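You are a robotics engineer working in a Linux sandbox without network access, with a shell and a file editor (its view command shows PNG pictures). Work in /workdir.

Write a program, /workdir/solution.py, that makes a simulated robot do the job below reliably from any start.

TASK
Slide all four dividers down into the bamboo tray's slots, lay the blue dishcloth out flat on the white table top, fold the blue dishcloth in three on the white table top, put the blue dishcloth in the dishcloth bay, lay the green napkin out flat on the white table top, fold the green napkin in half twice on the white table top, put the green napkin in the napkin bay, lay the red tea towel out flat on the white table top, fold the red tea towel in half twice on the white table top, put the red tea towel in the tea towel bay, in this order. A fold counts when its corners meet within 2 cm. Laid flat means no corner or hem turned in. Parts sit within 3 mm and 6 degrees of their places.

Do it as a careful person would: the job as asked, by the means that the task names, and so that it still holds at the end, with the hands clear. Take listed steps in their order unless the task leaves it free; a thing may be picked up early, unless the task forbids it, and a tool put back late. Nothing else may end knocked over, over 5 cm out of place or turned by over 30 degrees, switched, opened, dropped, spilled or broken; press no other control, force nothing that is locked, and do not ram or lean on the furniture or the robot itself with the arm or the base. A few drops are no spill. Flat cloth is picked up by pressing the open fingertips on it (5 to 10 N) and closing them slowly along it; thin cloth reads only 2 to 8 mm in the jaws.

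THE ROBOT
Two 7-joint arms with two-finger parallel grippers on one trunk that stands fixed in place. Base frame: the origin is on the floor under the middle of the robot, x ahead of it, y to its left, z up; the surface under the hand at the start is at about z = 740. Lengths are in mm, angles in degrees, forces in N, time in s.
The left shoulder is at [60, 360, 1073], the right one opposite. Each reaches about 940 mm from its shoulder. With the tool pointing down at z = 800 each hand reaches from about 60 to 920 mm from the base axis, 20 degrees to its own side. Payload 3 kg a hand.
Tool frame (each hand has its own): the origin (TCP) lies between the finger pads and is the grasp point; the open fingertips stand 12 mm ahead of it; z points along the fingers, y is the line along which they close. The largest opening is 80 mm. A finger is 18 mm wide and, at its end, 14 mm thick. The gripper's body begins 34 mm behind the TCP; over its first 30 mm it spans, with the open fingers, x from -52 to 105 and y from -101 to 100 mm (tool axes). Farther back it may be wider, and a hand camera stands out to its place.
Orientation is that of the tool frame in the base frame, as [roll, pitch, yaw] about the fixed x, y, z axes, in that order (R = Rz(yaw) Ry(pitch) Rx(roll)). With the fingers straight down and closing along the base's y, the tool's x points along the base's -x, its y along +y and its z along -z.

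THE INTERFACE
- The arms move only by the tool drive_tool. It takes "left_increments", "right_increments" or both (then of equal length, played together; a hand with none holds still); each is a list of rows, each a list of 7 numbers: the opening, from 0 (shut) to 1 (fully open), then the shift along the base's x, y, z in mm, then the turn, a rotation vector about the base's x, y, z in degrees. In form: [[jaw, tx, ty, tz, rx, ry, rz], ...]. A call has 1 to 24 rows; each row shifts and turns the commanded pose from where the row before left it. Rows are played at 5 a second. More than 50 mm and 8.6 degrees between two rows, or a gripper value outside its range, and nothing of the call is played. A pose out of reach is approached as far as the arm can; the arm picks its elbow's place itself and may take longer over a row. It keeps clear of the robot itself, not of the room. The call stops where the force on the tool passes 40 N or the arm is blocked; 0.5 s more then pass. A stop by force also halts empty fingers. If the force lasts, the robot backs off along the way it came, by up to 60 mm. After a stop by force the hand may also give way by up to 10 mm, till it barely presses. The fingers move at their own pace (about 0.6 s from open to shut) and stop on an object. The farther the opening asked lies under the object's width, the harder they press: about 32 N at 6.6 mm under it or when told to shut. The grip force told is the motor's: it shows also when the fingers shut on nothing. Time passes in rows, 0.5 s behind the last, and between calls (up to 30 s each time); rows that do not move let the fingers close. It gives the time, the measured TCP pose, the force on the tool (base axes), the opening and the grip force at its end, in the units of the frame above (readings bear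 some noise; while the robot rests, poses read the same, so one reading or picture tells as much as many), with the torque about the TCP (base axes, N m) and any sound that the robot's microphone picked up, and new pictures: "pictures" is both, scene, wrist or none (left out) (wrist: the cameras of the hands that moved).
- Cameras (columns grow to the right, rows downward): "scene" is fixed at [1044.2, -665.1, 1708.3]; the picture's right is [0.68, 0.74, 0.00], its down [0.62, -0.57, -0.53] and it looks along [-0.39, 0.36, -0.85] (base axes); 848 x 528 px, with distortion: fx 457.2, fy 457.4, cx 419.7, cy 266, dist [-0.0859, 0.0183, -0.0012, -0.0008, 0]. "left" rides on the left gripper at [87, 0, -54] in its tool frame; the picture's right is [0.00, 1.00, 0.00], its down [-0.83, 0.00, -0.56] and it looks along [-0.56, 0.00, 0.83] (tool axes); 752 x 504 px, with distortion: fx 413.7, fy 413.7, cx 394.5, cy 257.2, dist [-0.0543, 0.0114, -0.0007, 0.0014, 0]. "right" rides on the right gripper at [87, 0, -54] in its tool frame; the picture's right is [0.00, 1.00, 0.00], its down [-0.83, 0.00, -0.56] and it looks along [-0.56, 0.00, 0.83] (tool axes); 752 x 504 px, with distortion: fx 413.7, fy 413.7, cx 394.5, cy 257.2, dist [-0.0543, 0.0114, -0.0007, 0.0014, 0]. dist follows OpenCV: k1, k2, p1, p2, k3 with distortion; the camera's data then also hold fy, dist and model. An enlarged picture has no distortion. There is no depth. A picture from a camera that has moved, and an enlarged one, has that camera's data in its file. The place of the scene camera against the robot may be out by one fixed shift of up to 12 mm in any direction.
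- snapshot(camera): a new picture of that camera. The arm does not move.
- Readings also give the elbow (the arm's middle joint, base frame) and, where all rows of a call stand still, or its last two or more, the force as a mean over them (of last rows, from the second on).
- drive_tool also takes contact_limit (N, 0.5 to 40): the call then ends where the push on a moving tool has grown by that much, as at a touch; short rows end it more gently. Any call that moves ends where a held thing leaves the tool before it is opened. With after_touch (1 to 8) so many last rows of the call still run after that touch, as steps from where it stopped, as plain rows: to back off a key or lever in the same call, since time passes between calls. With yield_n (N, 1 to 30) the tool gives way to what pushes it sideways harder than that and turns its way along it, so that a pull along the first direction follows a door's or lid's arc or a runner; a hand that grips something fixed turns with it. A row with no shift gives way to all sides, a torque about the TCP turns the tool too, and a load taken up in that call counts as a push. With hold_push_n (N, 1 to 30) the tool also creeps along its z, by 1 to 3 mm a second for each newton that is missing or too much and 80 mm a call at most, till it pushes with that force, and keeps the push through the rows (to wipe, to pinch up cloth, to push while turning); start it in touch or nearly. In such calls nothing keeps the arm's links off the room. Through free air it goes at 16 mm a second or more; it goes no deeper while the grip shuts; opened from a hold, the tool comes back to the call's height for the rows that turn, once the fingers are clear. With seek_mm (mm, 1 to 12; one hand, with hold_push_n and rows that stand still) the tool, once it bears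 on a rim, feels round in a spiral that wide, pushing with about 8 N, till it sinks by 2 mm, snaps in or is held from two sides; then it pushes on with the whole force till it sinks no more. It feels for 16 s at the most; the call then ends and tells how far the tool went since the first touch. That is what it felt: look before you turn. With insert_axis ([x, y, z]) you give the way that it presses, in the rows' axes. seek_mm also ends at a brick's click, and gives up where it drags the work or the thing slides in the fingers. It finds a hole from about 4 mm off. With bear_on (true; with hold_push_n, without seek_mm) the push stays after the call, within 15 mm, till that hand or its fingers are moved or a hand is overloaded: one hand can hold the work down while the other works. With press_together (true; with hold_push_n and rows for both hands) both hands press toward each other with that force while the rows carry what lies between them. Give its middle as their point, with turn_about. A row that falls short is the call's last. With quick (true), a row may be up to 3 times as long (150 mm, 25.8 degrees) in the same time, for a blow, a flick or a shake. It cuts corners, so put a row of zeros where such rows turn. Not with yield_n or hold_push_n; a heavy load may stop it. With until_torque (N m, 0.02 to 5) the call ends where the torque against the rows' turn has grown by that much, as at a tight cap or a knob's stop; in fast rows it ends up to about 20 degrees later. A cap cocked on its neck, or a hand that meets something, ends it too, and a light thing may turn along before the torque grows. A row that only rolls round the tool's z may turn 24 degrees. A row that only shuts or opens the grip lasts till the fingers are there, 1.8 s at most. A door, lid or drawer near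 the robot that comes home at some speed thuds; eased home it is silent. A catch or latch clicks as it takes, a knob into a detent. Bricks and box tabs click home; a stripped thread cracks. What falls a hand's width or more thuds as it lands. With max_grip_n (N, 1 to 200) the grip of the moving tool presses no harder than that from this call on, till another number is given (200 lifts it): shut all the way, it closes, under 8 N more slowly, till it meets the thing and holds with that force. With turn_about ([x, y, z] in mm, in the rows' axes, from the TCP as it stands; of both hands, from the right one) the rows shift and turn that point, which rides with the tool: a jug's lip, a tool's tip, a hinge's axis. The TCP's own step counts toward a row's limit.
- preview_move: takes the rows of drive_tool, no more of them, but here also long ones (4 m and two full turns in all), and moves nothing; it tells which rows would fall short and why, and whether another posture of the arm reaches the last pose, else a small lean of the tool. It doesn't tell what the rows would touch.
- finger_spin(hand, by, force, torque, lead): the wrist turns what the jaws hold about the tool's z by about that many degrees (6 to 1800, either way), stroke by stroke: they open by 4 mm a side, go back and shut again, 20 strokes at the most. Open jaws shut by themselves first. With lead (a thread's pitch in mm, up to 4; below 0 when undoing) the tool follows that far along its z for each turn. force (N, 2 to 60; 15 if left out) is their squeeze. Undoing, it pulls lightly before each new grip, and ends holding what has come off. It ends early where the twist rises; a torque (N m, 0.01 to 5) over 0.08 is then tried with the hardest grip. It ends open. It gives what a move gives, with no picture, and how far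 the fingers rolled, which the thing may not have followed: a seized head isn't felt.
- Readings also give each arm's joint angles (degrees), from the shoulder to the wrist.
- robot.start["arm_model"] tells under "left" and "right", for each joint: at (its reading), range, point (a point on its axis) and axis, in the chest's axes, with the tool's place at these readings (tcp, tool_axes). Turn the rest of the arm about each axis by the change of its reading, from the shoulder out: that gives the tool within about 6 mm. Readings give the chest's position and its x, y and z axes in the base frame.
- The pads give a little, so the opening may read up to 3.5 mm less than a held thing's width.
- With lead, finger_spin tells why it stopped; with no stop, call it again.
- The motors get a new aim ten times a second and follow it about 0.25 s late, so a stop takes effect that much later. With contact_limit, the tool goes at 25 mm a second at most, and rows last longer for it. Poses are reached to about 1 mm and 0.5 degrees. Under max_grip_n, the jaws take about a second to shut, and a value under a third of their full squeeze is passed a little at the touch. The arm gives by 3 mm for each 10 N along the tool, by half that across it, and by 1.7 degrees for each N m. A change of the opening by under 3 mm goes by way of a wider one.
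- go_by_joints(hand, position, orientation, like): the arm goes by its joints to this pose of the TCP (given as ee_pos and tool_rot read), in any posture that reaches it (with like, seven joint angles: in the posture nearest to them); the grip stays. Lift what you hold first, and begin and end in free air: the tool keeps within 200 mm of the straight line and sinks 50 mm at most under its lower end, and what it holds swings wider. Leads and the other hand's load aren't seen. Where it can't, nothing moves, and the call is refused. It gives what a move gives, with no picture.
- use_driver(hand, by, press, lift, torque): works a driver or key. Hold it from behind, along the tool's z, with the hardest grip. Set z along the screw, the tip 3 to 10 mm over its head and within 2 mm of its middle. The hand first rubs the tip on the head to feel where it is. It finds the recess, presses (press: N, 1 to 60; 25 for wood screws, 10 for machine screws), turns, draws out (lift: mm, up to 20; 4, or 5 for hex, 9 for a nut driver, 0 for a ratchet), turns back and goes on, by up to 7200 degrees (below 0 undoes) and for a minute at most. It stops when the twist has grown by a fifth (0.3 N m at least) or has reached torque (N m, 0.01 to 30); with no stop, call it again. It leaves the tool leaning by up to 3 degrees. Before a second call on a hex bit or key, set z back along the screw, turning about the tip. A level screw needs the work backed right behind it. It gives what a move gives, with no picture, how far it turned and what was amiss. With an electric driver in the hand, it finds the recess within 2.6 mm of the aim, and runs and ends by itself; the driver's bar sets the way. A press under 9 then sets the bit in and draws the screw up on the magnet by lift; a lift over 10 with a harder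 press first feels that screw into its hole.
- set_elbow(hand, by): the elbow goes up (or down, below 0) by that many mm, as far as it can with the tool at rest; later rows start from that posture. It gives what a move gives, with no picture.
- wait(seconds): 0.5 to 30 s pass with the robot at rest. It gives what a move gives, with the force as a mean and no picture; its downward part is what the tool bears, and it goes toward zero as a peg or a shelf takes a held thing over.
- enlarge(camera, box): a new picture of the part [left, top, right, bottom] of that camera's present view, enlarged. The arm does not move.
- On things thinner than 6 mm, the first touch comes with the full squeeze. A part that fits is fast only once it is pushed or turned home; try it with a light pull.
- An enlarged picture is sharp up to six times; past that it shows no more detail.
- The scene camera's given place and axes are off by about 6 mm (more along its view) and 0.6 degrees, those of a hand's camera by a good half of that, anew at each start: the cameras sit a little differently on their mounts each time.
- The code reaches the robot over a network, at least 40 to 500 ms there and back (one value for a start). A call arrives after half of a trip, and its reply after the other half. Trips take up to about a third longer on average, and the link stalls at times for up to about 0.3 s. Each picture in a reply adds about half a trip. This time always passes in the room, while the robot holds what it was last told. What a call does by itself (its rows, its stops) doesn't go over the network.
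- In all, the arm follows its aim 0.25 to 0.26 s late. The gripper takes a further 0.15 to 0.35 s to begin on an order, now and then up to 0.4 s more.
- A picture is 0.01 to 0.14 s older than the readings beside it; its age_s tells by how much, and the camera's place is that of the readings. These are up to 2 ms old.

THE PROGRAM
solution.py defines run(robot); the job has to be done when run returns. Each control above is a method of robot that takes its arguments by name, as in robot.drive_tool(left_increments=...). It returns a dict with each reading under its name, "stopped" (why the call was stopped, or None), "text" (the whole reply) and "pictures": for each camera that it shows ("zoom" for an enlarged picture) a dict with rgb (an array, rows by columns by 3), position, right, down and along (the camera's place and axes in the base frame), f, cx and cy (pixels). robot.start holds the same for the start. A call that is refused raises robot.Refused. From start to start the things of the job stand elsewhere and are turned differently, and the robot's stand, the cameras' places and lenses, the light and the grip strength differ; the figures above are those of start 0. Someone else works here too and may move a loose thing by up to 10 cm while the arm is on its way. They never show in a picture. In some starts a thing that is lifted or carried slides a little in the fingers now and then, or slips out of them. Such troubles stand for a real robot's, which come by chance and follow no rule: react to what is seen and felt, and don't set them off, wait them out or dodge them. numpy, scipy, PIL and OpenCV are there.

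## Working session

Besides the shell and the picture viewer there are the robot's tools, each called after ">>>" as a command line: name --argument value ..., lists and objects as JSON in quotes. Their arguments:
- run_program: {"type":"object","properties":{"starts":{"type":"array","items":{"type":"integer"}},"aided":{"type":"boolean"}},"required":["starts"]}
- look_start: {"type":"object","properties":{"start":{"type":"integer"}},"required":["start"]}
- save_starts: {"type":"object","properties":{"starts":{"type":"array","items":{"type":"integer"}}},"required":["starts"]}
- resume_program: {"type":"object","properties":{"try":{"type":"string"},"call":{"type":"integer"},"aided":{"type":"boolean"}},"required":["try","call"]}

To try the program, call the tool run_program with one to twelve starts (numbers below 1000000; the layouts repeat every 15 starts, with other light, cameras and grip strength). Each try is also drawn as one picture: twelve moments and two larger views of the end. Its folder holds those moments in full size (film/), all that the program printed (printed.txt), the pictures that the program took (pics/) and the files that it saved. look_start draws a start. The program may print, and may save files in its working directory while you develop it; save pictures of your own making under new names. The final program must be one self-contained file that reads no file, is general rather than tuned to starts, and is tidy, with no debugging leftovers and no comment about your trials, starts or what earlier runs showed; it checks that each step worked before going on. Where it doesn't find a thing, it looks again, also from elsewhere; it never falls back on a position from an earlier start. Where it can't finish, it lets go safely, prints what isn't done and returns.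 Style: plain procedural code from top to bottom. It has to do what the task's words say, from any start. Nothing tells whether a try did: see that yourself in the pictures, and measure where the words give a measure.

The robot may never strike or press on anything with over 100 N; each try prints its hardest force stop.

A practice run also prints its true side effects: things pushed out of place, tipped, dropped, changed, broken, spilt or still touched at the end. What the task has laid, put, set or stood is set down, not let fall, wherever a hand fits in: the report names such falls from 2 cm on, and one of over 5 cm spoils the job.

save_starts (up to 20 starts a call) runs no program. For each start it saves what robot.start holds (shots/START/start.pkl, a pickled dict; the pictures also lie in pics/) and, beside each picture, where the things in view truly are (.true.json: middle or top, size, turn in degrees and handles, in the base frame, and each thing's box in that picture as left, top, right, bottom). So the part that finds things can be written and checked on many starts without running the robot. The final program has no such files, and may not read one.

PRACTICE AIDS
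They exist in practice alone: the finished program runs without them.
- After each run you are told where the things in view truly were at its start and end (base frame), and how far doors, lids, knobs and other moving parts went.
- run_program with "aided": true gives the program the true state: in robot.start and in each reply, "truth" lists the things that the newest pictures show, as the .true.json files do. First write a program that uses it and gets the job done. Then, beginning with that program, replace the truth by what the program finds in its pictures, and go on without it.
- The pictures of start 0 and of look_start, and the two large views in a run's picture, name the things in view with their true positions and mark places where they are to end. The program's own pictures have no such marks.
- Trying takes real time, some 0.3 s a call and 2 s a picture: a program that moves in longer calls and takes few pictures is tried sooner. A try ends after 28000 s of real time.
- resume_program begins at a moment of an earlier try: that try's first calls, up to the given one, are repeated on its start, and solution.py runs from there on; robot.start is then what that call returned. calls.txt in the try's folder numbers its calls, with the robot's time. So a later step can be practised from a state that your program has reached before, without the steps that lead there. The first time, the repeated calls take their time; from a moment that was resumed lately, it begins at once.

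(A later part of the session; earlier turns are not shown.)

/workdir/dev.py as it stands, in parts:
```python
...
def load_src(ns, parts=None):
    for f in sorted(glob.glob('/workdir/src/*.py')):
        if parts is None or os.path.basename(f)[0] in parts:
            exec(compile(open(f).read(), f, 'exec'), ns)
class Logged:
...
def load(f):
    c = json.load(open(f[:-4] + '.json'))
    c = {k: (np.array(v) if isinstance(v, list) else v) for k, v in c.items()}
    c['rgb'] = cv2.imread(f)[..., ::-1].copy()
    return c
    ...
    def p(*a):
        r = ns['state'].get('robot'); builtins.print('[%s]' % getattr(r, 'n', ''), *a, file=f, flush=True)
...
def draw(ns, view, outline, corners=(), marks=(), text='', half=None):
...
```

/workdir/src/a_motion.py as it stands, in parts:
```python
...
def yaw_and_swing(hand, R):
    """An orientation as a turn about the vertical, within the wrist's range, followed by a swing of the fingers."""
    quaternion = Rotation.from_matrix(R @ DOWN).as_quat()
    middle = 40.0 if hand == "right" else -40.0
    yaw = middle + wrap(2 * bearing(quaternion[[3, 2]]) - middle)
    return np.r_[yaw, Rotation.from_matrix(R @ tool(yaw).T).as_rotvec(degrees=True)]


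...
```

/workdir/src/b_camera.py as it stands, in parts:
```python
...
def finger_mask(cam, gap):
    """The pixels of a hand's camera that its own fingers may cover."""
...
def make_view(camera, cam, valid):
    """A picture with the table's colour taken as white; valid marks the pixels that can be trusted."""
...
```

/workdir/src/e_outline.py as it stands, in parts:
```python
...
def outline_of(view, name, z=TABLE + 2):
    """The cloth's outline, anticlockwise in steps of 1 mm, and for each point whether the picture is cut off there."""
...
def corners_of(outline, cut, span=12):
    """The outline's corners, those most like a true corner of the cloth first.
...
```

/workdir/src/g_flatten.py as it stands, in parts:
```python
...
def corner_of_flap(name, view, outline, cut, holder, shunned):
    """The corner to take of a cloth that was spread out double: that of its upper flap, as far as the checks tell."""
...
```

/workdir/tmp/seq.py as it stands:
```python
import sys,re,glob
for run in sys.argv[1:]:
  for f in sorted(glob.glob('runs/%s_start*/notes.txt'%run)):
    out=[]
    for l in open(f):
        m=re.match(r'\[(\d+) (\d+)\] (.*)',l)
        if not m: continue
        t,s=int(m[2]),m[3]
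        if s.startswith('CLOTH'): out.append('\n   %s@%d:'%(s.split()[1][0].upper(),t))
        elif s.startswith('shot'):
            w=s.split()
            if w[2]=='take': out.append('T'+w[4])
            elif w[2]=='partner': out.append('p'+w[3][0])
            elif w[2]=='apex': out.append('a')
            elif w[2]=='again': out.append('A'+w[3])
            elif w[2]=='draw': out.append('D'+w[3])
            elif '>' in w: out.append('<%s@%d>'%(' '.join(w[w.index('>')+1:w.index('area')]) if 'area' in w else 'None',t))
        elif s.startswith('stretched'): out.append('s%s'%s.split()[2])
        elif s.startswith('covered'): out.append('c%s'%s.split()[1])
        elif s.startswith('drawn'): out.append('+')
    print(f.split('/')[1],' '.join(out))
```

```bash
cd /workdir; cat src/e_outline.py; python3 tmp/seq.py 038
```

```text
# ---------------------------------------------------------------- seeing the cloths

# For each cloth: the range of its hue and the least depth of its colour, its short and long side, the length of outline
# that gives a hem's direction, the fingers' gap that pinches up one layer, how far beside a corner it is taken so that
# its other corners don't hang on one another, and whether it is to be folded in three.
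CLOTHS = {
    "blue dishcloth": dict(hue=(-160, -100), depth=0.24, sides=(250, 250), leg=12, gap=49, beside=0, thirds=True),
    "green napkin": dict(hue=(105, 165), depth=0.2, sides=(250, 250), leg=12, gap=42, beside=58, thirds=False),
    "red tea towel": dict(hue=(-20, 20), depth=0.15, sides=(260, 370), leg=24, gap=42, beside=0, thirds=False),
}


def colour_test(name):
    def test(logs):
        hue, depth = hue_and_depth(logs)
        low, high = CLOTHS[name]["hue"]
        return (hue > low) & (hue < high) & (depth > CLOTHS[name]["depth"]) & (logs.max(-1) > -1.7)
    return test


def divider_mask(view):
    """The pixels that show the dividers in the tray, whose wood can pass for red."""
    mask = np.zeros(view["valid"].shape, np.uint8)
    for box, _ in tray_shape()[len(TRAY):]:
        corners = placed(state["tray"], list(itertools.product(*(np.reshape(box, (3, 2)) + [-3, 3]))))
        cv2.fillConvexPoly(mask, cv2.convexHull(np.int32(project(view, corners))), 1)
    return mask


def outline_of(view, name, z=TABLE + 2):
    """The cloth's outline, anticlockwise in steps of 1 mm, and for each point whether the picture is cut off there."""
    x, y = view["position"][:2]
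    box = (state["edge"] - 90, 1160, max(y - 620, state["tray"][1] - 200), min(y + 620, state["tray"][1] + 1120))
    pixels = project(view, plane_grid(box, z))
    shown = sample(view["valid"], pixels) > 0.99
    mask = cv2.morphologyEx(np.uint8(colour_test(name)(sample(view["logs"], pixels)) & shown), cv2.MORPH_OPEN, np.ones((2, 2)))
    if name == "red tea towel":
        mask[sample(divider_mask(view), pixels) > 0] = 0
        mask = cv2.morphologyEx(mask, cv2.MORPH_CLOSE, cv2.getStructuringElement(cv2.MORPH_ELLIPSE, (45, 45)))
    contours = cv2.findContours(mask, cv2.RETR_EXTERNAL, cv2.CHAIN_APPROX_NONE)[0]
    if not contours or max(map(cv2.contourArea, contours)) < 600:
        return None, None
    cells = max(contours, key=cv2.contourArea)[:, 0, ::-1]
    cut = cv2.erode(np.uint8(shown), np.ones((7, 7)), borderValue=0)[tuple(cells.T)] == 0
    points = ndimage.gaussian_filter1d(cells + [box[0] - 0.5, box[2] - 0.5], 1.0, axis=0, mode="wrap")
    run = np.r_[0, np.cumsum(np.linalg.norm(np.diff(points, axis=0), axis=1))]
    steps = np.arange(0, run[-1] + 0.5)
    outline = np.column_stack([np.interp(steps, run, points[:, 0]), np.interp(steps, run, points[:, 1]), 0 * steps + z])
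    return outline, np.interp(steps, run, cut) > 0


def area_of(outline):
    return cv2.contourArea(np.float32(outline[:, :2]))


def middle_of(outline):
    moments = cv2.moments(np.float32(outline[:, :2]))
    return np.array([moments["m10"] / moments["m00"], moments["m01"] / moments["m00"], TABLE])


def corners_of(outline, cut, span=12):
    """The outline's corners, those most like a true corner of the cloth first.

    Each has its tip, the bearing that leads from there into the cloth, its angle and its rating from 0 to 1."""
    def shifted(k):
        return np.roll(outline, -k, 0)

    ahead, behind = shifted(9) - outline, outline - shifted(-9)
    bend = np.degrees(np.arctan2(np.cross(behind, ahead)[:, 2], (ahead * behind).sum(1)))
    peaks = (bend == ndimage.maximum_filter1d(bend, 17, mode="wrap")) & (bend > 35)
    corners = []
    for i in np.flatnonzero(peaks & ~ndimage.maximum_filter1d(cut, 21, mode="wrap")):
        lines, straight = [], []
        for side in (1, -1):
            leg = outline.take(i + side * np.arange(3, 60), 0, mode="wrap")
            start, direction = leg[:span].mean(0), unit(leg[span - 3:span + 1].mean(0) - leg[:4].mean(0))
            astray = np.abs(np.cross(leg - start, direction)[:, 2]) > span / 12 + 0.12 * np.arange(len(leg))
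            lines.append((start, direction))
            straight.append(3 + np.r_[astray, True].argmax())
        (a, u), (b, v) = lines
        angle = (bearing(v) - bearing(u)) % 360
        if 10 < angle < 150:
            tip = a + u * np.cross(b - a, v)[2] / np.cross(u, v)[2]
            blunt = np.linalg.norm(outline - tip, axis=1).min() * math.sin(math.radians(angle / 2)) / 0.7
            rating = (math.exp(-((angle - 88) / (45 if angle < 88 else 25)) ** 2) * math.exp(-(max(blunt - span / 10, 0) / 1.8) ** 2)
                      * min(1, min(straight) / 28) * min(1, 0.4 + sum(straight) / 150))
            corners.append({"tip": outline[i], "inward": bearing(u) + angle / 2, "angle": angle, "rating": rating})
    return sorted(corners, key=lambda c: -c["rating"])


def covers(outline, points):
    """Whether each point lies within the outline."""
    origin = outline[:, :2].min(0) - 2
    mask = np.zeros(np.int32(np.ptp(outline[:, :2], axis=0) + 5), np.uint8)
    cv2.fillPoly(mask, [np.int32(outline[:, 1::-1] - origin[::-1] + 0.5)], 1)
    cells = np.clip(np.int32(np.asarray(points)[..., :2] - origin + 0.5), 0, np.array(mask.shape) - 1)
    return mask[cells[..., 0], cells[..., 1]] > 0


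def quadrangle_of(outline):
    """The corners (near right, far right, far left, near left) in which the outline's four sides would meet."""
    box = np.array([at(p, outline[0, 2]) for p in cv2.boxPoints(cv2.minAreaRect(np.float32(outline[:, :2])))])
    box = box[np.argsort([bearing(p - box.mean(0)) for p in box])]
    box = np.roll(box, -np.argmin(box[:, 0] + box[:, 1]), 0)
    for _ in range(2):
        sides = np.roll(box, -1, 0) - box
        lengths = np.linalg.norm(sides, axis=1)
        along = ((outline[:, None] - box) * sides).sum(2) / lengths ** 2
        nearest = np.abs(np.cross(outline[:, None] - box, sides)[..., 2] / lengths).argmin(1)
        lines = []
        for k in range(4):
            points = outline[(nearest == k) & (np.abs(along[:, k] - 0.5) < 0.44), :2]
            if len(points) < 10:
                return box
            line = cv2.fitLine(np.float32(points), cv2.DIST_HUBER, 1.5, 0.01, 0.01).ravel()
            lines.append((at(line[2:], outline[0, 2]), at(line[:2], 0)))
        crossings = [(a, u, b, v, np.cross(u, v)[2]) for (a, u), (b, v) in zip(lines[-1:] + lines[:-1], lines)]
        if min(abs(c[4]) for c in crossings) < 0.5:
            return box
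        box = np.array([a + u * np.cross(b - a, v)[2] / sine for a, u, b, v, sine in crossings])
    return box


def side_lengths(corners):
    """The lengths of the right, far, left and near side."""
    return np.linalg.norm(np.roll(corners, -1, 0) - corners, axis=1)


def departure(outline, corners):
    """How far the outline strays from the quadrangle, and the quadrangle's corners from the outline."""
    polygon = np.float32(corners[:, :2])
    astray = max(abs(cv2.pointPolygonTest(polygon, tuple(map(float, p[:2])), True)) for p in outline[::3])
    return astray, max(np.linalg.norm(outline - c, axis=1).min() for c in corners)


def seen_along(corners, direction):
    """The same corners, beginning with the side that runs most nearly along this bearing."""
    sides = np.roll(corners, -1, 0) - corners
    return np.roll(corners, -np.argmax(sides @ heading(direction) / side_lengths(corners)), 0)


def inner_points(outline):
    """Points of the table within the outline, and how far in each of them is."""
    low, high = outline.min(0) - 4, outline.max(0) + 4
    grid = plane_grid((low[0], high[0], low[1], high[1]), TABLE, 2.0)
    depths = 2 * ndimage.distance_transform_edt(covers(outline, grid))
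    return grid[depths > 0], depths[depths > 0]


def weave_of(view, outline, place):
    """The bearing, give or take right angles, along which the cloth's checks run near a place."""
    points, depths = inner_points(outline)
    points = points[np.argsort(np.linalg.norm(points - place, axis=1) + 1000 * (depths < 7))[:900]] + 2 * UP
    shade = [sample(view["logs"], project(view, points + 3 * heading(angle)))[:, 1] for angle in (0, 180, 90, 270)]
    slopes = shade[0] - shade[1] + 1j * (shade[2] - shade[3])
    return np.angle((slopes ** 4 / (np.abs(slopes) ** 2 + 1e-9)).sum(), deg=True) / 4
038_start168 
   G@100: T0.26 pF s319 a s181 c1.0 D0.66 + A0.83 s198 c1.0 D0.67 + A0.89 s186 c1.0 D0.70 + T0.91 s221 c0.94 D0.65 + A0.87 s180 c1.0 D0.68 + A0.90 s195 c1.0 D0.62 + T0.85 s231 c1.0 D0.79 + T1.01 pF s199 c0.71
038_start169 
   R@89: T0.18 pF s286 c0.2 pT s435 a s290 c1.0 D0.76 + <flat@238> <folded once@266> <crumpled@307> 
   G@334: T0.21 pF s306 a pF s305 a s181 c0.99 D0.66 + A0.91 s206 c1.0 D0.71 + <flat@520> <folded once@543> <crumpled@587>
038_start170 
   G@96: T0.25 pF s324 a s192 c1.0 D0.73 + A0.94 s216 c1.0 D0.75 + <flat@255> <folded once@277> <folded@317> 
   R@343: T0.19 pF s392 a s338 c0.99 D0.76 + A0.97 s345 c1.0 D0.75 + <flat@508> <folded once@532> <crumpled@582>
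038_start171 
   R@96: T0.21 pF s427 a s198 c0.97 D0.80 D0.79 T0.79 pF s435 a s300 c0.32 pF s432 a s337 c0.97 D0.76 + A0.93 s345 c1.0 D0.72 + A0.98 s353 c1.0 D0.77 + <flat@454> <folded once@483> <crumpled@529>
038_start172 
   G@116: T0.22 pB s291 a pB s296 a pB s292 a pB s290 a T0.58 pF pB s290 a s204 c0.99 D0.71 + A0.91 s165 c1.0 D0.76 + A0.93
038_start173 
   R@89: T0.20 pF s364 c0.19 pT pT s404 a s298 c0.42 pT s407 a s300 c1.0 D0.83 + T1.02 s336 c0.92 D0.69 + A0.95 s318 c1.0 D0.70 + A0.92 s315 c1.0 D0.71 + T0.93 s301 c1.0 D0.75 + A0.91 s325 c1.0 D0.78 + T1.03
038_start174 
   G@107: T0.19 pF s294 a s219 c1.0 D0.64 + A0.83 s224 c0.92 D0.70 + A0.93 s224 c0.98 D0.72 + T0.96 s224 c1.0 D0.75 + T0.99 s190 c1.0 D0.72 + <flat@424> <folded once@450> <folded once@470> <crumpled@518>
038_start175 
   R@95: T0.20 pF s301 c0.1 pT s433 a s296 c1.0 D0.79 + <flat@245> <folded once@269> <folded@321> 
   G@353: T0.23 pF s312 a s206 c1.0 D0.73 + <flat@460> <folded once@483> <crumpled@536>
038_start176 
   G@132: T0.23 pF s306 a a a a pF s309 a s194 c1.0 D0.68 + <flat@335> <crumpled@351> 
   R@371: T0.24 pF s431 a a s308 c1.0 D0.75 + D0.99 + D0.99 + T1.04 pF
038_start177 
   R@104: T0.20 pF s432 a s340 c0.93 D0.71 + A0.97 s347 c0.91 D0.59 + T1.02 s332 c1.0 D0.74 + T1.01 s327 c1.0 D0.78 + T1.01 pF s383 a pF s386 a pF s434 a s211 c1.0 D0.82
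038_start178 
   G@124: T0.22 pB pB s283 a pB s290 a pB s294 a pB s285 a T0.61 pF pB s262 a a s172 c1.0 D0.72 + <flat@514> <folded once@542> <crumpled@591>
038_start179 
   R@100: T0.18 pF s436 a s296 c1.0 D0.73 + <flat@207> <folded once@230> <crumpled@284> 
   G@317: T0.23 pF s241 c0.6 pT s247 pF s243 c0.23 pT s191 c0.66 pF
```

```bash
cd /workdir; cat > tmp/ag.py <<'E'
import sys,glob,re,cv2,numpy as np
ims=[]
for d in sorted(glob.glob('runs/%s_start*'%sys.argv[1])):
    L=open(d+'/notes.txt').read().split('\n')
    cloth=''
    for i,l in enumerate(L):
        if 'CLOTH' in l: cloth=l
        m=re.search(r'shot (\d+) (again|take \d+ (0.[89]|1\.))',l)
        if m and sys.argv[2] in cloth:
            im=cv2.resize(cv2.imread(d+'/r%02d.png'%int(m.group(1))),(400,400),interpolation=cv2.INTER_AREA)
            ims.append(im)
o=int(sys.argv[3]) if len(sys.argv)>3 else 0
ims=ims[o:o+16]
while len(ims)%4: ims.append(ims[0]*0)
cv2.imwrite('tmp/m.png',np.vstack([np.hstack(ims[i:i+4]) for i in range(0,len(ims),4)]))
E
python3 tmp/ag.py 038 green
```

```text
(no output)
```

View /workdir/tmp/m.png

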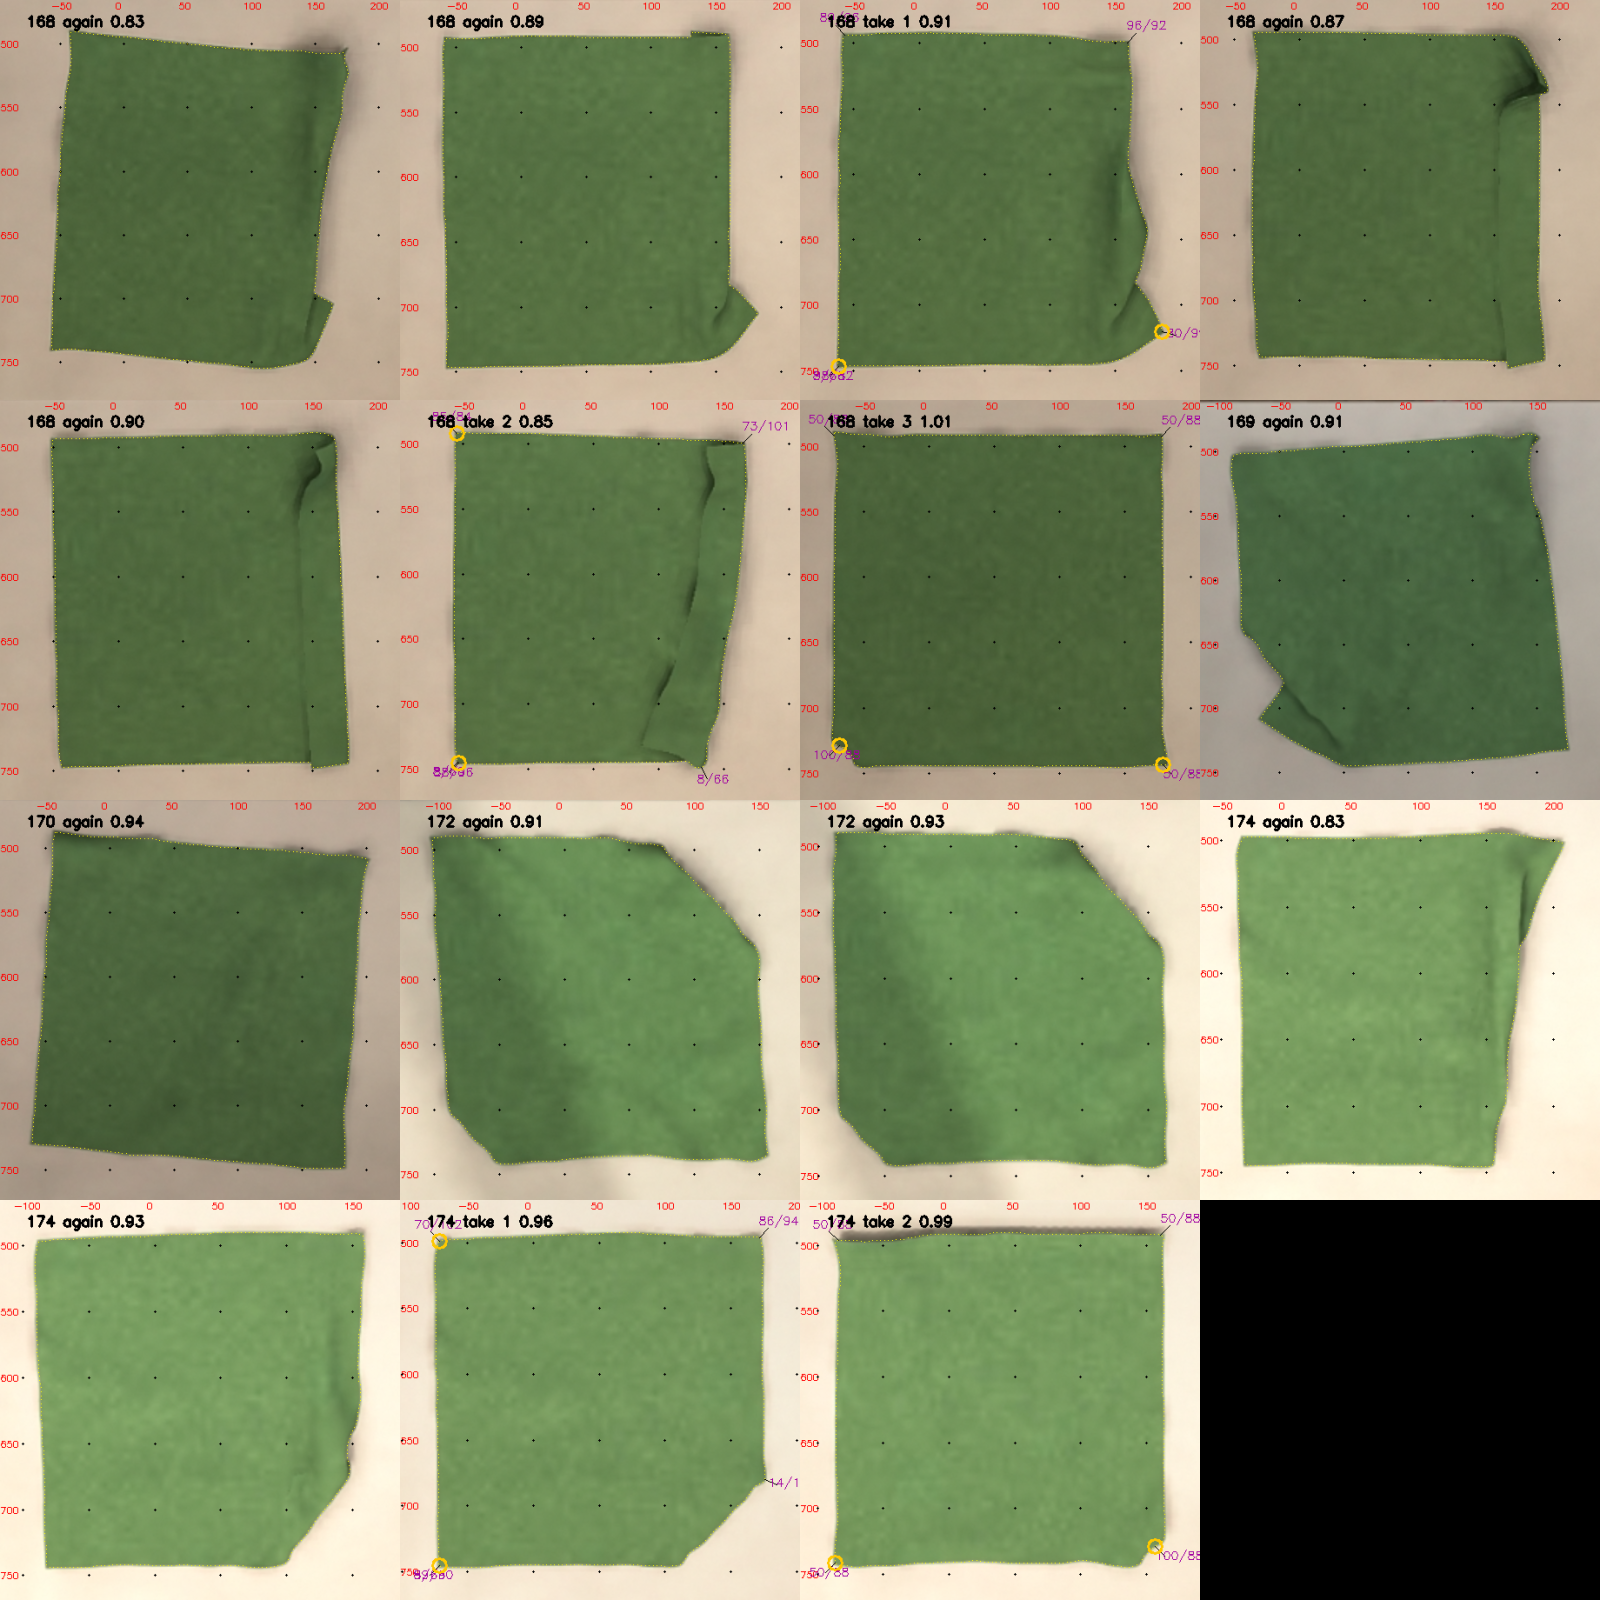

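```bash
cd /workdir; python3 tmp/ag.py 038 red
```

```text
(no output)
```

View /workdir/tmp/m.png

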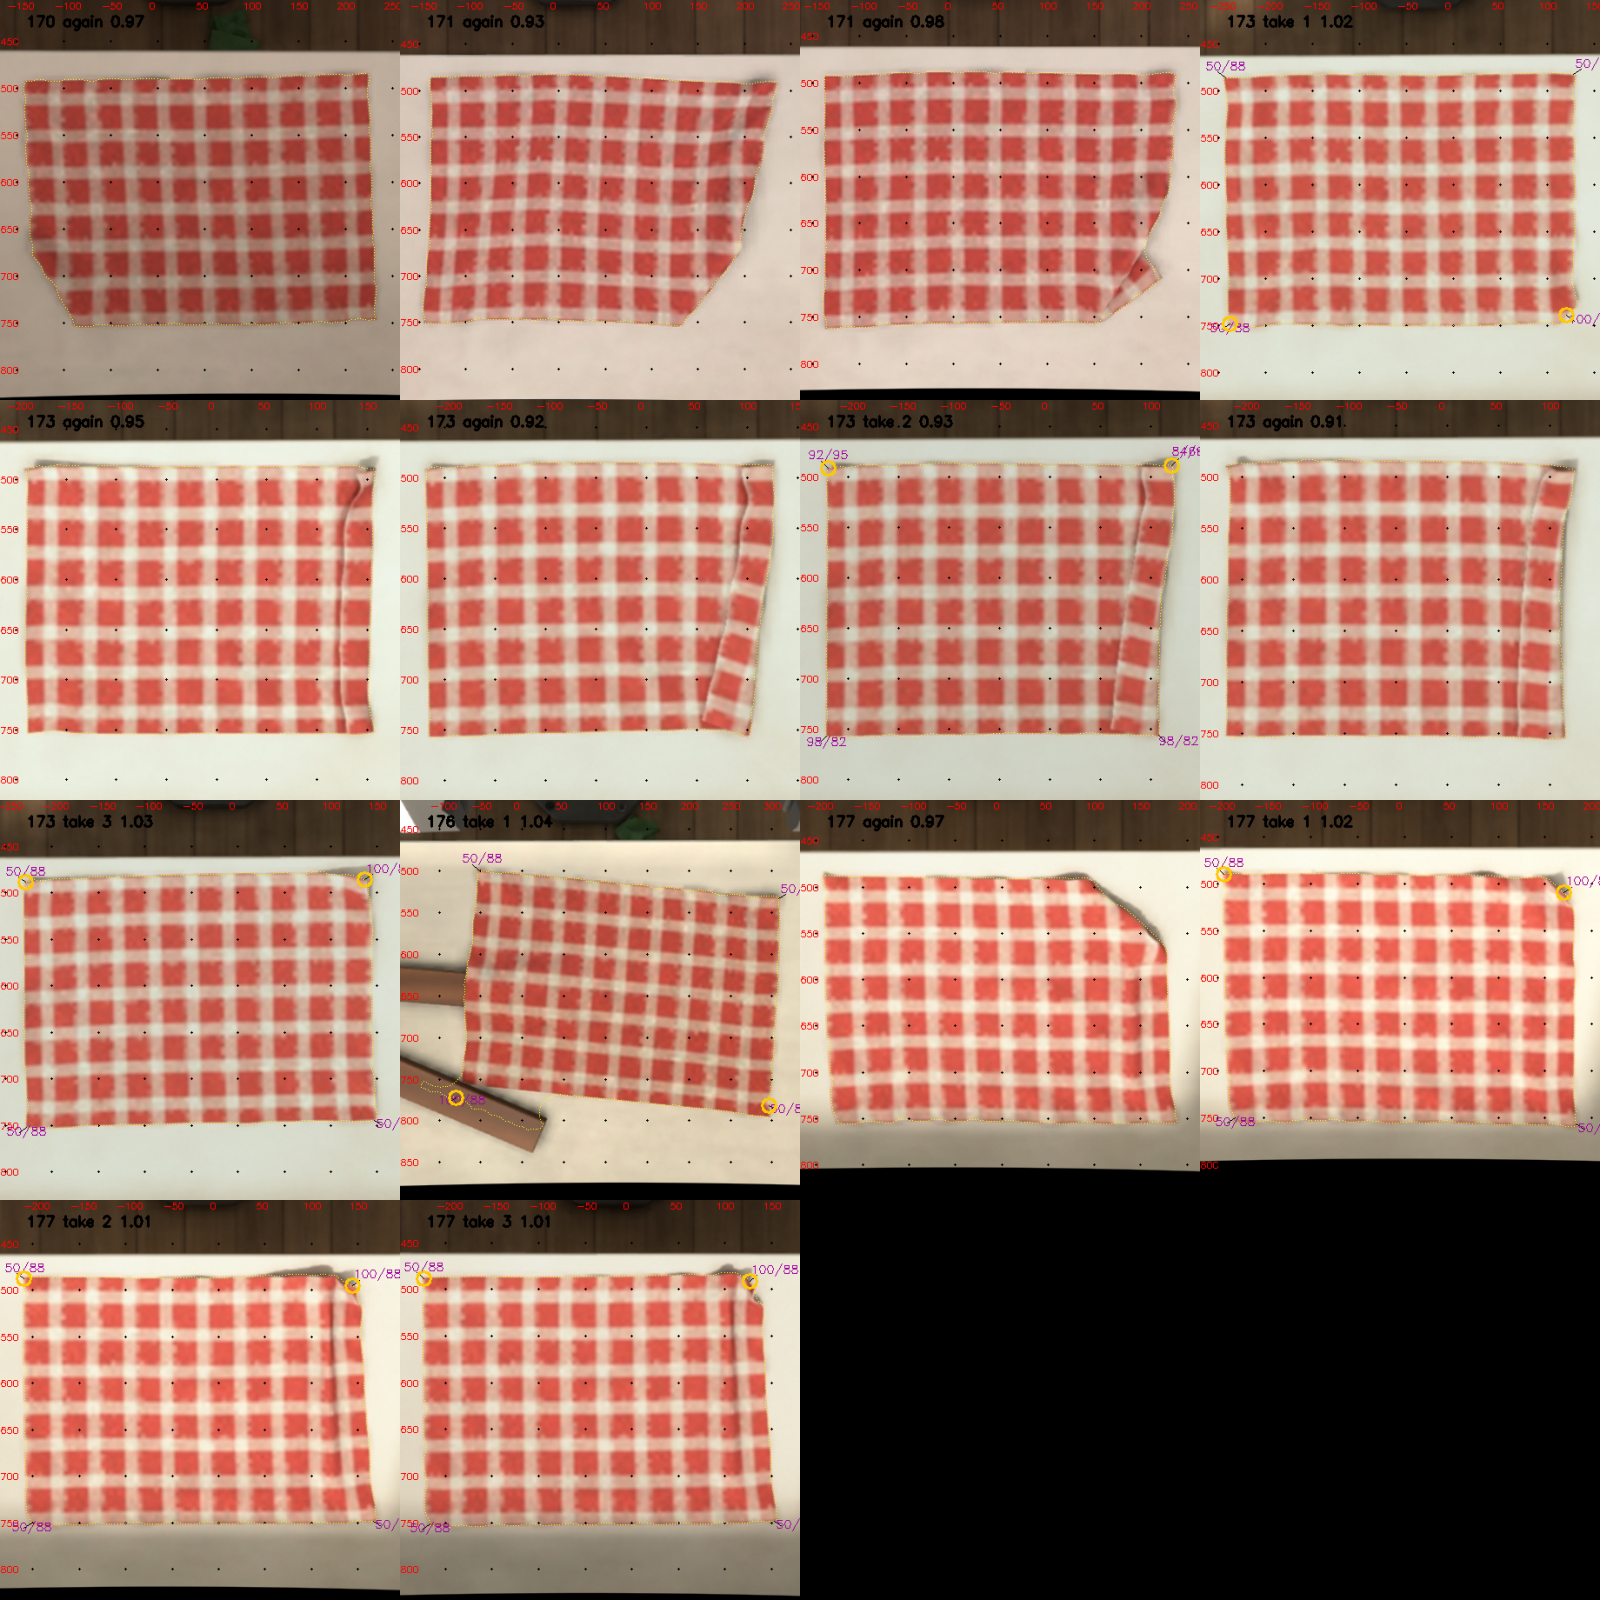

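```bash
cd /workdir; cat src/b_camera.py | sed -n 1,124p; grep -n "apex" runs/038_start172/notes.txt; ls runs/038_start172/pics | head -50; cat tmp/bs.py | head -40
```

```text
# ---------------------------------------------------------------- cameras

def project(cam, points):
    """Pixel coordinates of points of the base frame."""
    d = np.asarray(points, float) - cam["position"]
    depth = np.maximum(d @ cam["along"], 1.0)
    x, y = np.clip(d @ cam["right"] / depth, -1.4, 1.4), np.clip(d @ cam["down"] / depth, -1.4, 1.4)
    if cam.get("dist") is not None:
        k1, k2, p1, p2, k3 = cam["dist"]
        r2 = x * x + y * y
        gain = 1 + r2 * (k1 + r2 * (k2 + r2 * k3))
        x, y = (x * gain + 2 * p1 * x * y + p2 * (r2 + 2 * x * x),
                y * gain + p1 * (r2 + 2 * y * y) + 2 * p2 * x * y)
    return np.stack([cam["f"] * x + cam["cx"], cam.get("fy", cam["f"]) * y + cam["cy"]], -1)


def sample(image, pixels, outside=0):
    """Values of a picture at an array of pixel coordinates."""
    pixels = np.asarray(pixels, np.float32)
    grid = pixels.reshape(-1, pixels.shape[-2], 2)
    values = cv2.remap(image, grid, None, cv2.INTER_LINEAR, borderValue=(outside,) * 3)
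    return values.reshape(pixels.shape[:-1] + image.shape[2:])


def plane_grid(box, z, step=1.0):
    """Points of a level plane; rows run along x and columns along y."""
    xs, ys = np.meshgrid(np.arange(box[0], box[1], step), np.arange(box[2], box[3], step), indexing="ij")
    return np.stack([xs, ys, np.full_like(xs, z, dtype=float)], -1)


def remounted(cam, mount):
    """The camera shifted and turned in its own axes by three lengths and three angles."""
    axes = np.column_stack([cam["right"], cam["down"], cam["along"]])
    turned = axes @ Rotation.from_rotvec(mount[3:], degrees=True).as_matrix()
    return {**cam, "position": cam["position"] + axes @ mount[:3],
            "right": turned[:, 0], "down": turned[:, 1], "along": turned[:, 2]}


def finger_mask(cam, gap):
    """The pixels of a hand's camera that its own fingers may cover."""
    c, s = math.cos(math.radians(CAMERA_PITCH)), math.sin(math.radians(CAMERA_PITCH))
    own = {**cam, "position": CAMERA_IN_TOOL, "right": np.array([0.0, 1.0, 0.0]),
           "down": np.array([-c, 0.0, -s]), "along": np.array([-s, 0.0, c])}
    mask = np.zeros(cam["rgb"].shape[:2], np.uint8)
    for side in (-1, 1):
        corners = [(x, side * (gap / 2 + y), z) for x in (-12, 12)
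                   for y, z in ((-4, 14), (17, 14), (-4, -10), (18, -3), (4, -30), (38, -30))]
        cv2.fillConvexPoly(mask, cv2.convexHull(np.int32(project(own, corners))), 1)
    return mask > 0


def make_view(camera, cam, valid):
    """A picture with the table's colour taken as white; valid marks the pixels that can be trusted."""
    rgb = cam["rgb"].astype(np.float32) + 4
    spread = np.log(rgb.max(2) / rgb.min(2))
    light = rgb.mean(2)
    bright = valid & (light > 0.6 * np.percentile(light[valid], 90)) & (rgb.max(2) < 250)
    pale = bright & (spread < np.clip(np.percentile(np.r_[spread[bright], 0], 15) + 0.1, 0.33, 0.55))
    if pale.sum() > 2000:
        state["white"][camera] = np.median(rgb[pale], 0)
    colour = (rgb / state["white"].get(camera, np.percentile(light, 90))).astype(np.float32)
    # An overexposed channel is at least as bright as the others, and red outshines green on anything yellowish.
    least = np.repeat(colour.max(2, keepdims=True), 3, 2)
    least[..., 0] = np.maximum(least[..., 0], colour[..., 1] * (colour[..., 1] / colour[..., 2]) ** 0.6)
    colour = np.where(rgb > 252, least, colour)
    logs = np.log(cv2.GaussianBlur(colour, (0, 0), 0.7))
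    return {**cam, "colour": colour, "logs": logs, "valid": valid.astype(np.float32)}


def view_of(hand):
    """The newest picture of a hand's camera, ready for measuring."""
    picture = state["reply"]["pictures"].get(hand) or state["robot"].snapshot(camera=hand)["pictures"][hand]
    cam = remounted(picture, state["mount"][hand])
    return make_view(hand, cam, ~finger_mask(cam, opening(hand)))


def scene_view(corners):
    """A new picture of the scene camera, ready for measuring the part of the table within these corners."""
    cam = state["robot"].snapshot(camera="scene")["pictures"]["scene"]
    within = cv2.fillConvexPoly(np.zeros(cam["rgb"].shape[:2], np.uint8), np.int32(project(cam, corners)), 1)
    return make_view("scene", cam, within > 0)


def look(hand, target, height, yaw, *others, tilts=(0, 12, 24, 34)):
    """Bring a hand's camera over the target and take a picture; others are waypoints of the other hand."""
    go(both(way(hand, *viewpoint(hand, target, height, yaw, tilts), 80, speed=450), *others), pictures="wrist")
    return view_of(hand)


def seen(view, points):
    return sample(view["valid"], project(view, points)) > 0.99


def hue_and_depth(logs):
    """The hue (0 is red, 45 orange, 90 yellow) and the depth of a colour, whatever the light on it."""
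    red, yellow = logs[..., 0] - logs[..., 1], logs[..., 1] - logs[..., 2]
    return np.degrees(np.arctan2(yellow, red)), np.hypot(red, yellow)


def is_bamboo(logs):
    hue, depth = hue_and_depth(logs)
    return (hue > 47) & (hue < 80) & (depth > 0.3)


def is_walnut(logs, yellowest=44):
    hue, depth = hue_and_depth(logs)
    return (hue > 8) & (hue < yellowest) & (depth > 0.17)


def is_table(logs):
    return (np.ptp(logs, axis=-1) < 0.22) & (logs.mean(-1) > -1.1)


def table_map(views, box, z, step, test):
    """Per point of a level plane, the share of the pictures showing it in which it passes the test; nan if none does."""
    grid = plane_grid(box, z, step)
    votes, count = 0.0, 0.0
    for view in views:
        pixels = project(view, grid)
        shown = sample(view["valid"], pixels) > 0.99
        votes, count = votes + shown * test(sample(view["logs"], pixels)), count + shown
    return np.where(count > 0, votes / np.maximum(count, 1), np.nan)
14:[61 187] shot 4 apex False area 34908 at [758.5  -3.2] [221.2 250.1 221.2 250.1] [ 94.6 130.6]
19:[78 238] shot 6 apex False area 33265 at [753.9   1.5] [215.6 246.9 215.6 246.9] [ 87.4 122.2]
24:[95 290] shot 8 apex False area 34716 at [754.9  -5.4] [216.9 258.5 216.9 258.5] [ 92.3 128.7]
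29:[112 346] shot 10 apex False area 36132 at [758.5  -6.5] [220.6 252.7 220.6 252.7] [ 93.1 128.2]
39:[149 456] shot 14 apex False area 33900 at [733.6  44.4] [179.6 386.  184.2 143.7] [27.  67.8]
000_left.json
000_left.png
000_right.json
000_right.png
000_scene.json
000_scene.png
001_left.json
001_left.png
001_right.json
001_right.png
002_right.json
002_right.png
004_right.json
004_right.png
005_right.json
005_right.png
007_right.json
007_right.png
008_right.json
008_right.png
009_right.json
009_right.png
011_right.json
011_right.png
024_right.json
024_right.png
025_right.json
025_right.png
030_right.json
030_right.png
033_left.json
033_left.png
034_left.json
034_left.png
036_left.json
036_left.png
041_left.json
041_left.png
041_right.json
041_right.png
042_left.json
042_left.png
042_right.json
042_right.png
055_left.json
055_left.png
055_right.json
055_right.png
057_left.json
057_left.png
import sys,glob,re,json; sys.path.insert(0,'/workdir')
import dev; dev.load_src(globals())
state.update(edge=460., filled=[],white={},tray=np.array([752,-555,740,0,0,0.])); state['way round']=1
ims=[]
for k in (156,158,160,164,166):
  for f in sorted(glob.glob('runs/037_start%d/pics/*t.png'%k)):
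    cam=dev.load(f)
    if not(1205<cam['position'][2]<1235 and 580<cam['position'][0]<600 and cam['along'][2]<-.98): continue
    v=make_view('x',cam,~finger_mask(cam,80)); o,c=outline_of(v,'green napkin')
    if o is None or area_of(o)>40000: continue
    holder='right' if 'left' in f else 'left'
    y=cam['position'][1]+270*SIDE[holder]
    if np.linalg.norm(o-[710,y,742],axis=1).min()>25 or o[(o[:,1]*SIDE[holder]).argmax(),0]>760: continue
    R=tool(-102*SIDE[holder],20,-102*SIDE[holder])
    state['reply']={holder+'_ee_pos':[710,y,778],holder+'_tool_rot':Rotation.from_matrix(R).as_euler('xyz',degrees=True)}
    ch=corner_of_tail('green napkin',o,c,holder,[],False)
    ims.append(cv2.resize(dev.draw(globals(),v,o,corners_of(o,c),[p[0] for _,p in ch.values()],text='%d %s %.0f'%(k,['beside' in q for q,_ in ch.values()],np.linalg.norm(o-[710,y,742],axis=1).max())),(320,320)))
while len(ims)%5: ims.append(ims[0]*0)
cv2.imwrite('tmp/m.png',np.vstack([np.hstack(ims[i:i+5]) for i in range(0,len(ims),5)]))
```

```bash
cd /workdir; sed -n 55,64p runs/038_start172/calls.log | cut -c1-420; cat > tmp/ap2.py <<'E'
import sys,glob,re,json; sys.path.insert(0,'/workdir')
import dev; dev.load_src(globals())
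note=print
ims=[]
for d in sorted(glob.glob('runs/%s_start*'%sys.argv[1])):
    L=open(d+'/notes.txt').read().split('\n'); C=open(d+'/calls.log').read().split('\n')
    state.update(edge=460., filled=[],white={},tray=np.array([752,-555,740,0,0,0.]),mount={h:np.zeros(6) for h in HANDS}); state['way round']=1
    for l in L:
        if 'CLOTH' in l: name=l.split('CLOTH ')[1]
        m=re.match(r'\[(\d+) \d+\] shot \d+ apex',l)
        if not m: continue
        n=int(m[1]); line=[c for c in C if c.startswith('%d real'%n)][0]
        hs=re.findall(r'\| ([lr]) (\[.*?\]) (\[.*?\]) f .*? w ([\d.]+)',line)
        if len(hs)<2: print('skip',line[:80]); continue
        h=[x for x in hs if float(x[3])<40][0]; holder='left' if h[0]=='l' else 'right'
        state['reply']={holder+'_ee_pos':eval(h[1]),holder+'_tool_rot':eval(h[2])}
        cam=dev.load(d+'/pics/%03d_%s.png'%(n,OTHER[holder]))
        v=make_view('x',cam,~finger_mask(cam,80)); o,c=outline_of(v,name)
        ch=corner_of_flap(name,v,o,c,holder,[])
        tip=o[o[:,0].argmin()]
        print(d[-3:],name[:3],holder,h[1],h[2],'apex',np.round(tip[:2]),[(np.round(q['tip'][:2]),round(q['inward']),q['gap'],round(yaw_and_swing(hh,p[1])[0]),round(math.degrees(math.acos(-p[1][2,2])))) for hh,(q,p) in ch.items()])
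        ims.append(cv2.resize(dev.draw(globals(),v,o,corners_of(o,c),[p[0] for _,p in ch.values()]+[np.array(eval(h[1]))],text=d[-3:]+holder),(320,320)))
ims=ims[:30]
while len(ims)%5: ims.append(ims[0]*0)
cv2.imwrite('tmp/m.png',np.vstack([np.hstack(ims[i:i+5]) for i in range(0,len(ims),5)]))
E
python3 tmp/ap2.py 038
```

```text
55 real 350 sim 169.6 drive_tool rows 2 {} | l [710.3, 165.9, 850.4] [180.0, 19.8, 78.0] f [0.3, 0.0, -0.2] w 2.2 j [20, 39, -8, 96, 33, 50, -111] | r [706.2, -62.8, 847.6] [-180.0, 0.3, -91.0] f [0.2, 0.4, 0.2] w 1.8 j [40, 46, -19, 87, 18, 50, -74]
56 real 357 sim 172.7 drive_tool rows 9 {} | l [698.9, 110.1, 1011.8] [-179.8, 0.3, 89.9] f [-0.4, -0.07, 0.76] w 2.2 j [33, 28, -14, 89, 8, 64, -73] | r [698.1, -112.8, 1011.3] [-179.8, -0.2, -90.0] f [-0.39, -0.34, 0.71] w 1.8 j [40, 29, -24, 90, 12, 64, -76]
57 real 366 sim 175.7 drive_tool rows 13 {'contact_limit': 2.5} | l [699.1, 149.1, 1009.3] [-179.8, 0.4, 89.9] f [0.4, -2.5, 0.1] w 2.2 j [31, 26, -15, 93, 8, 62, -76] | r [698.7, -150.8, 1011.9] [-179.8, -0.1, -90.0] f [0.3, 2.9, 0.2] w 1.8 j [40, 27, -26, 94, 12, 63, -79] || stopped in row 10 (right hand): the force on the tool changed by as much as was asked; the commanded pose now lies on the row's line, as far a
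58 real 379 sim 179.9 drive_tool rows 16 {} | l [765.4, 146.7, 767.8] [-179.9, 0.1, 90.1] f [0.4, -1.5, 0.8] w 2.2 j [23, 58, -9, 75, 10, 48, -78] | r [765.5, -147.0, 767.8] [-179.9, 0.0, -89.7] f [1.1, 1.9, 0.8] w 1.9 j [29, 59, -16, 75, 18, 49, -83]
59 real 384 sim 181.6 drive_tool rows 1 {} | r [765.7, -147.5, 767.4] [-180.0, 0.0, -89.8] f [0.0, 0.3, 0.1] w 60.5 j [29, 59, -16, 75, 18, 49, -82]
60 real 387 sim 183.1 drive_tool rows 2 {} | r [767.3, -148.5, 837.0] [-179.9, 0.0, -89.7] f [-0.5, 0.4, 0.3] w 60.5 j [30, 52, -19, 77, 18, 54, -83]
61 real 399 sim 186.9 drive_tool rows 14 {'pictures': 'wrist'} | l [766.7, 144.8, 778.2] [-180.0, 19.8, 89.9] f [0.7, -0.5, -1.0] w 2.2 j [12, 55, 3, 80, 25, 43, -95] | r [548.3, -122.3, 1127.0] [179.9, -34.4, 0.1] f [0.0, 0.3, -0.6] w 77.3 j [47, -16, -19, 136, -39, 33, -124]
62 real 414 sim 193.2 drive_tool rows 24 {} | l [766.5, 144.1, 990.3] [179.9, 19.8, 89.9] f [0.7, 0.0, -0.1] w 2.2 j [11, 36, 3, 80, 20, 61, -87] | r [431.0, -445.0, 1057.0] [-179.7, 2.8, -166.0] f [-0.2, 0.6, 0.5] w 77.3 j [6, -32, -18, 151, -10, 57, -19]
63 real 425 sim 197.4 drive_tool rows 16 {} | l [629.5, -214.8, 1133.9] [162.9, 10.9, 76.4] f [-0.35, -0.08, 0.24] w 2.2 j [43, 39, 3, 58, -2, 62, -56] | r [421.1, -470.1, 1051.3] [179.9, 0.0, -179.9] f [-0.17, -0.02, 0.02] w 77.3 j [1, -30, -18, 150, -10, 59, -9]
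64 real 434 sim 200.9 drive_tool rows 13 {} | l [708.6, 165.9, 769.1] [179.8, 0.2, 78.2] f [-0.1, -0.8, 0.4] w 2.2 j [18, 47, -2, 95, 2, 38, -87]Traceback (most recent call last):
  File "/workdir/tmp/ap2.py", line 17, in <module>
    cam=dev.load(d+'/pics/%03d_%s.png'%(n,OTHER[holder]))
  File "/workdir/dev.py", line 33, in load
    c = json.load(open(f[:-4] + '.json'))
                  ~~~~^^^^^^^^^^^^^^^^^^
FileNotFoundError: [Errno 2] No such file or directory: 'runs/038_start168/pics/057_left.json'
```

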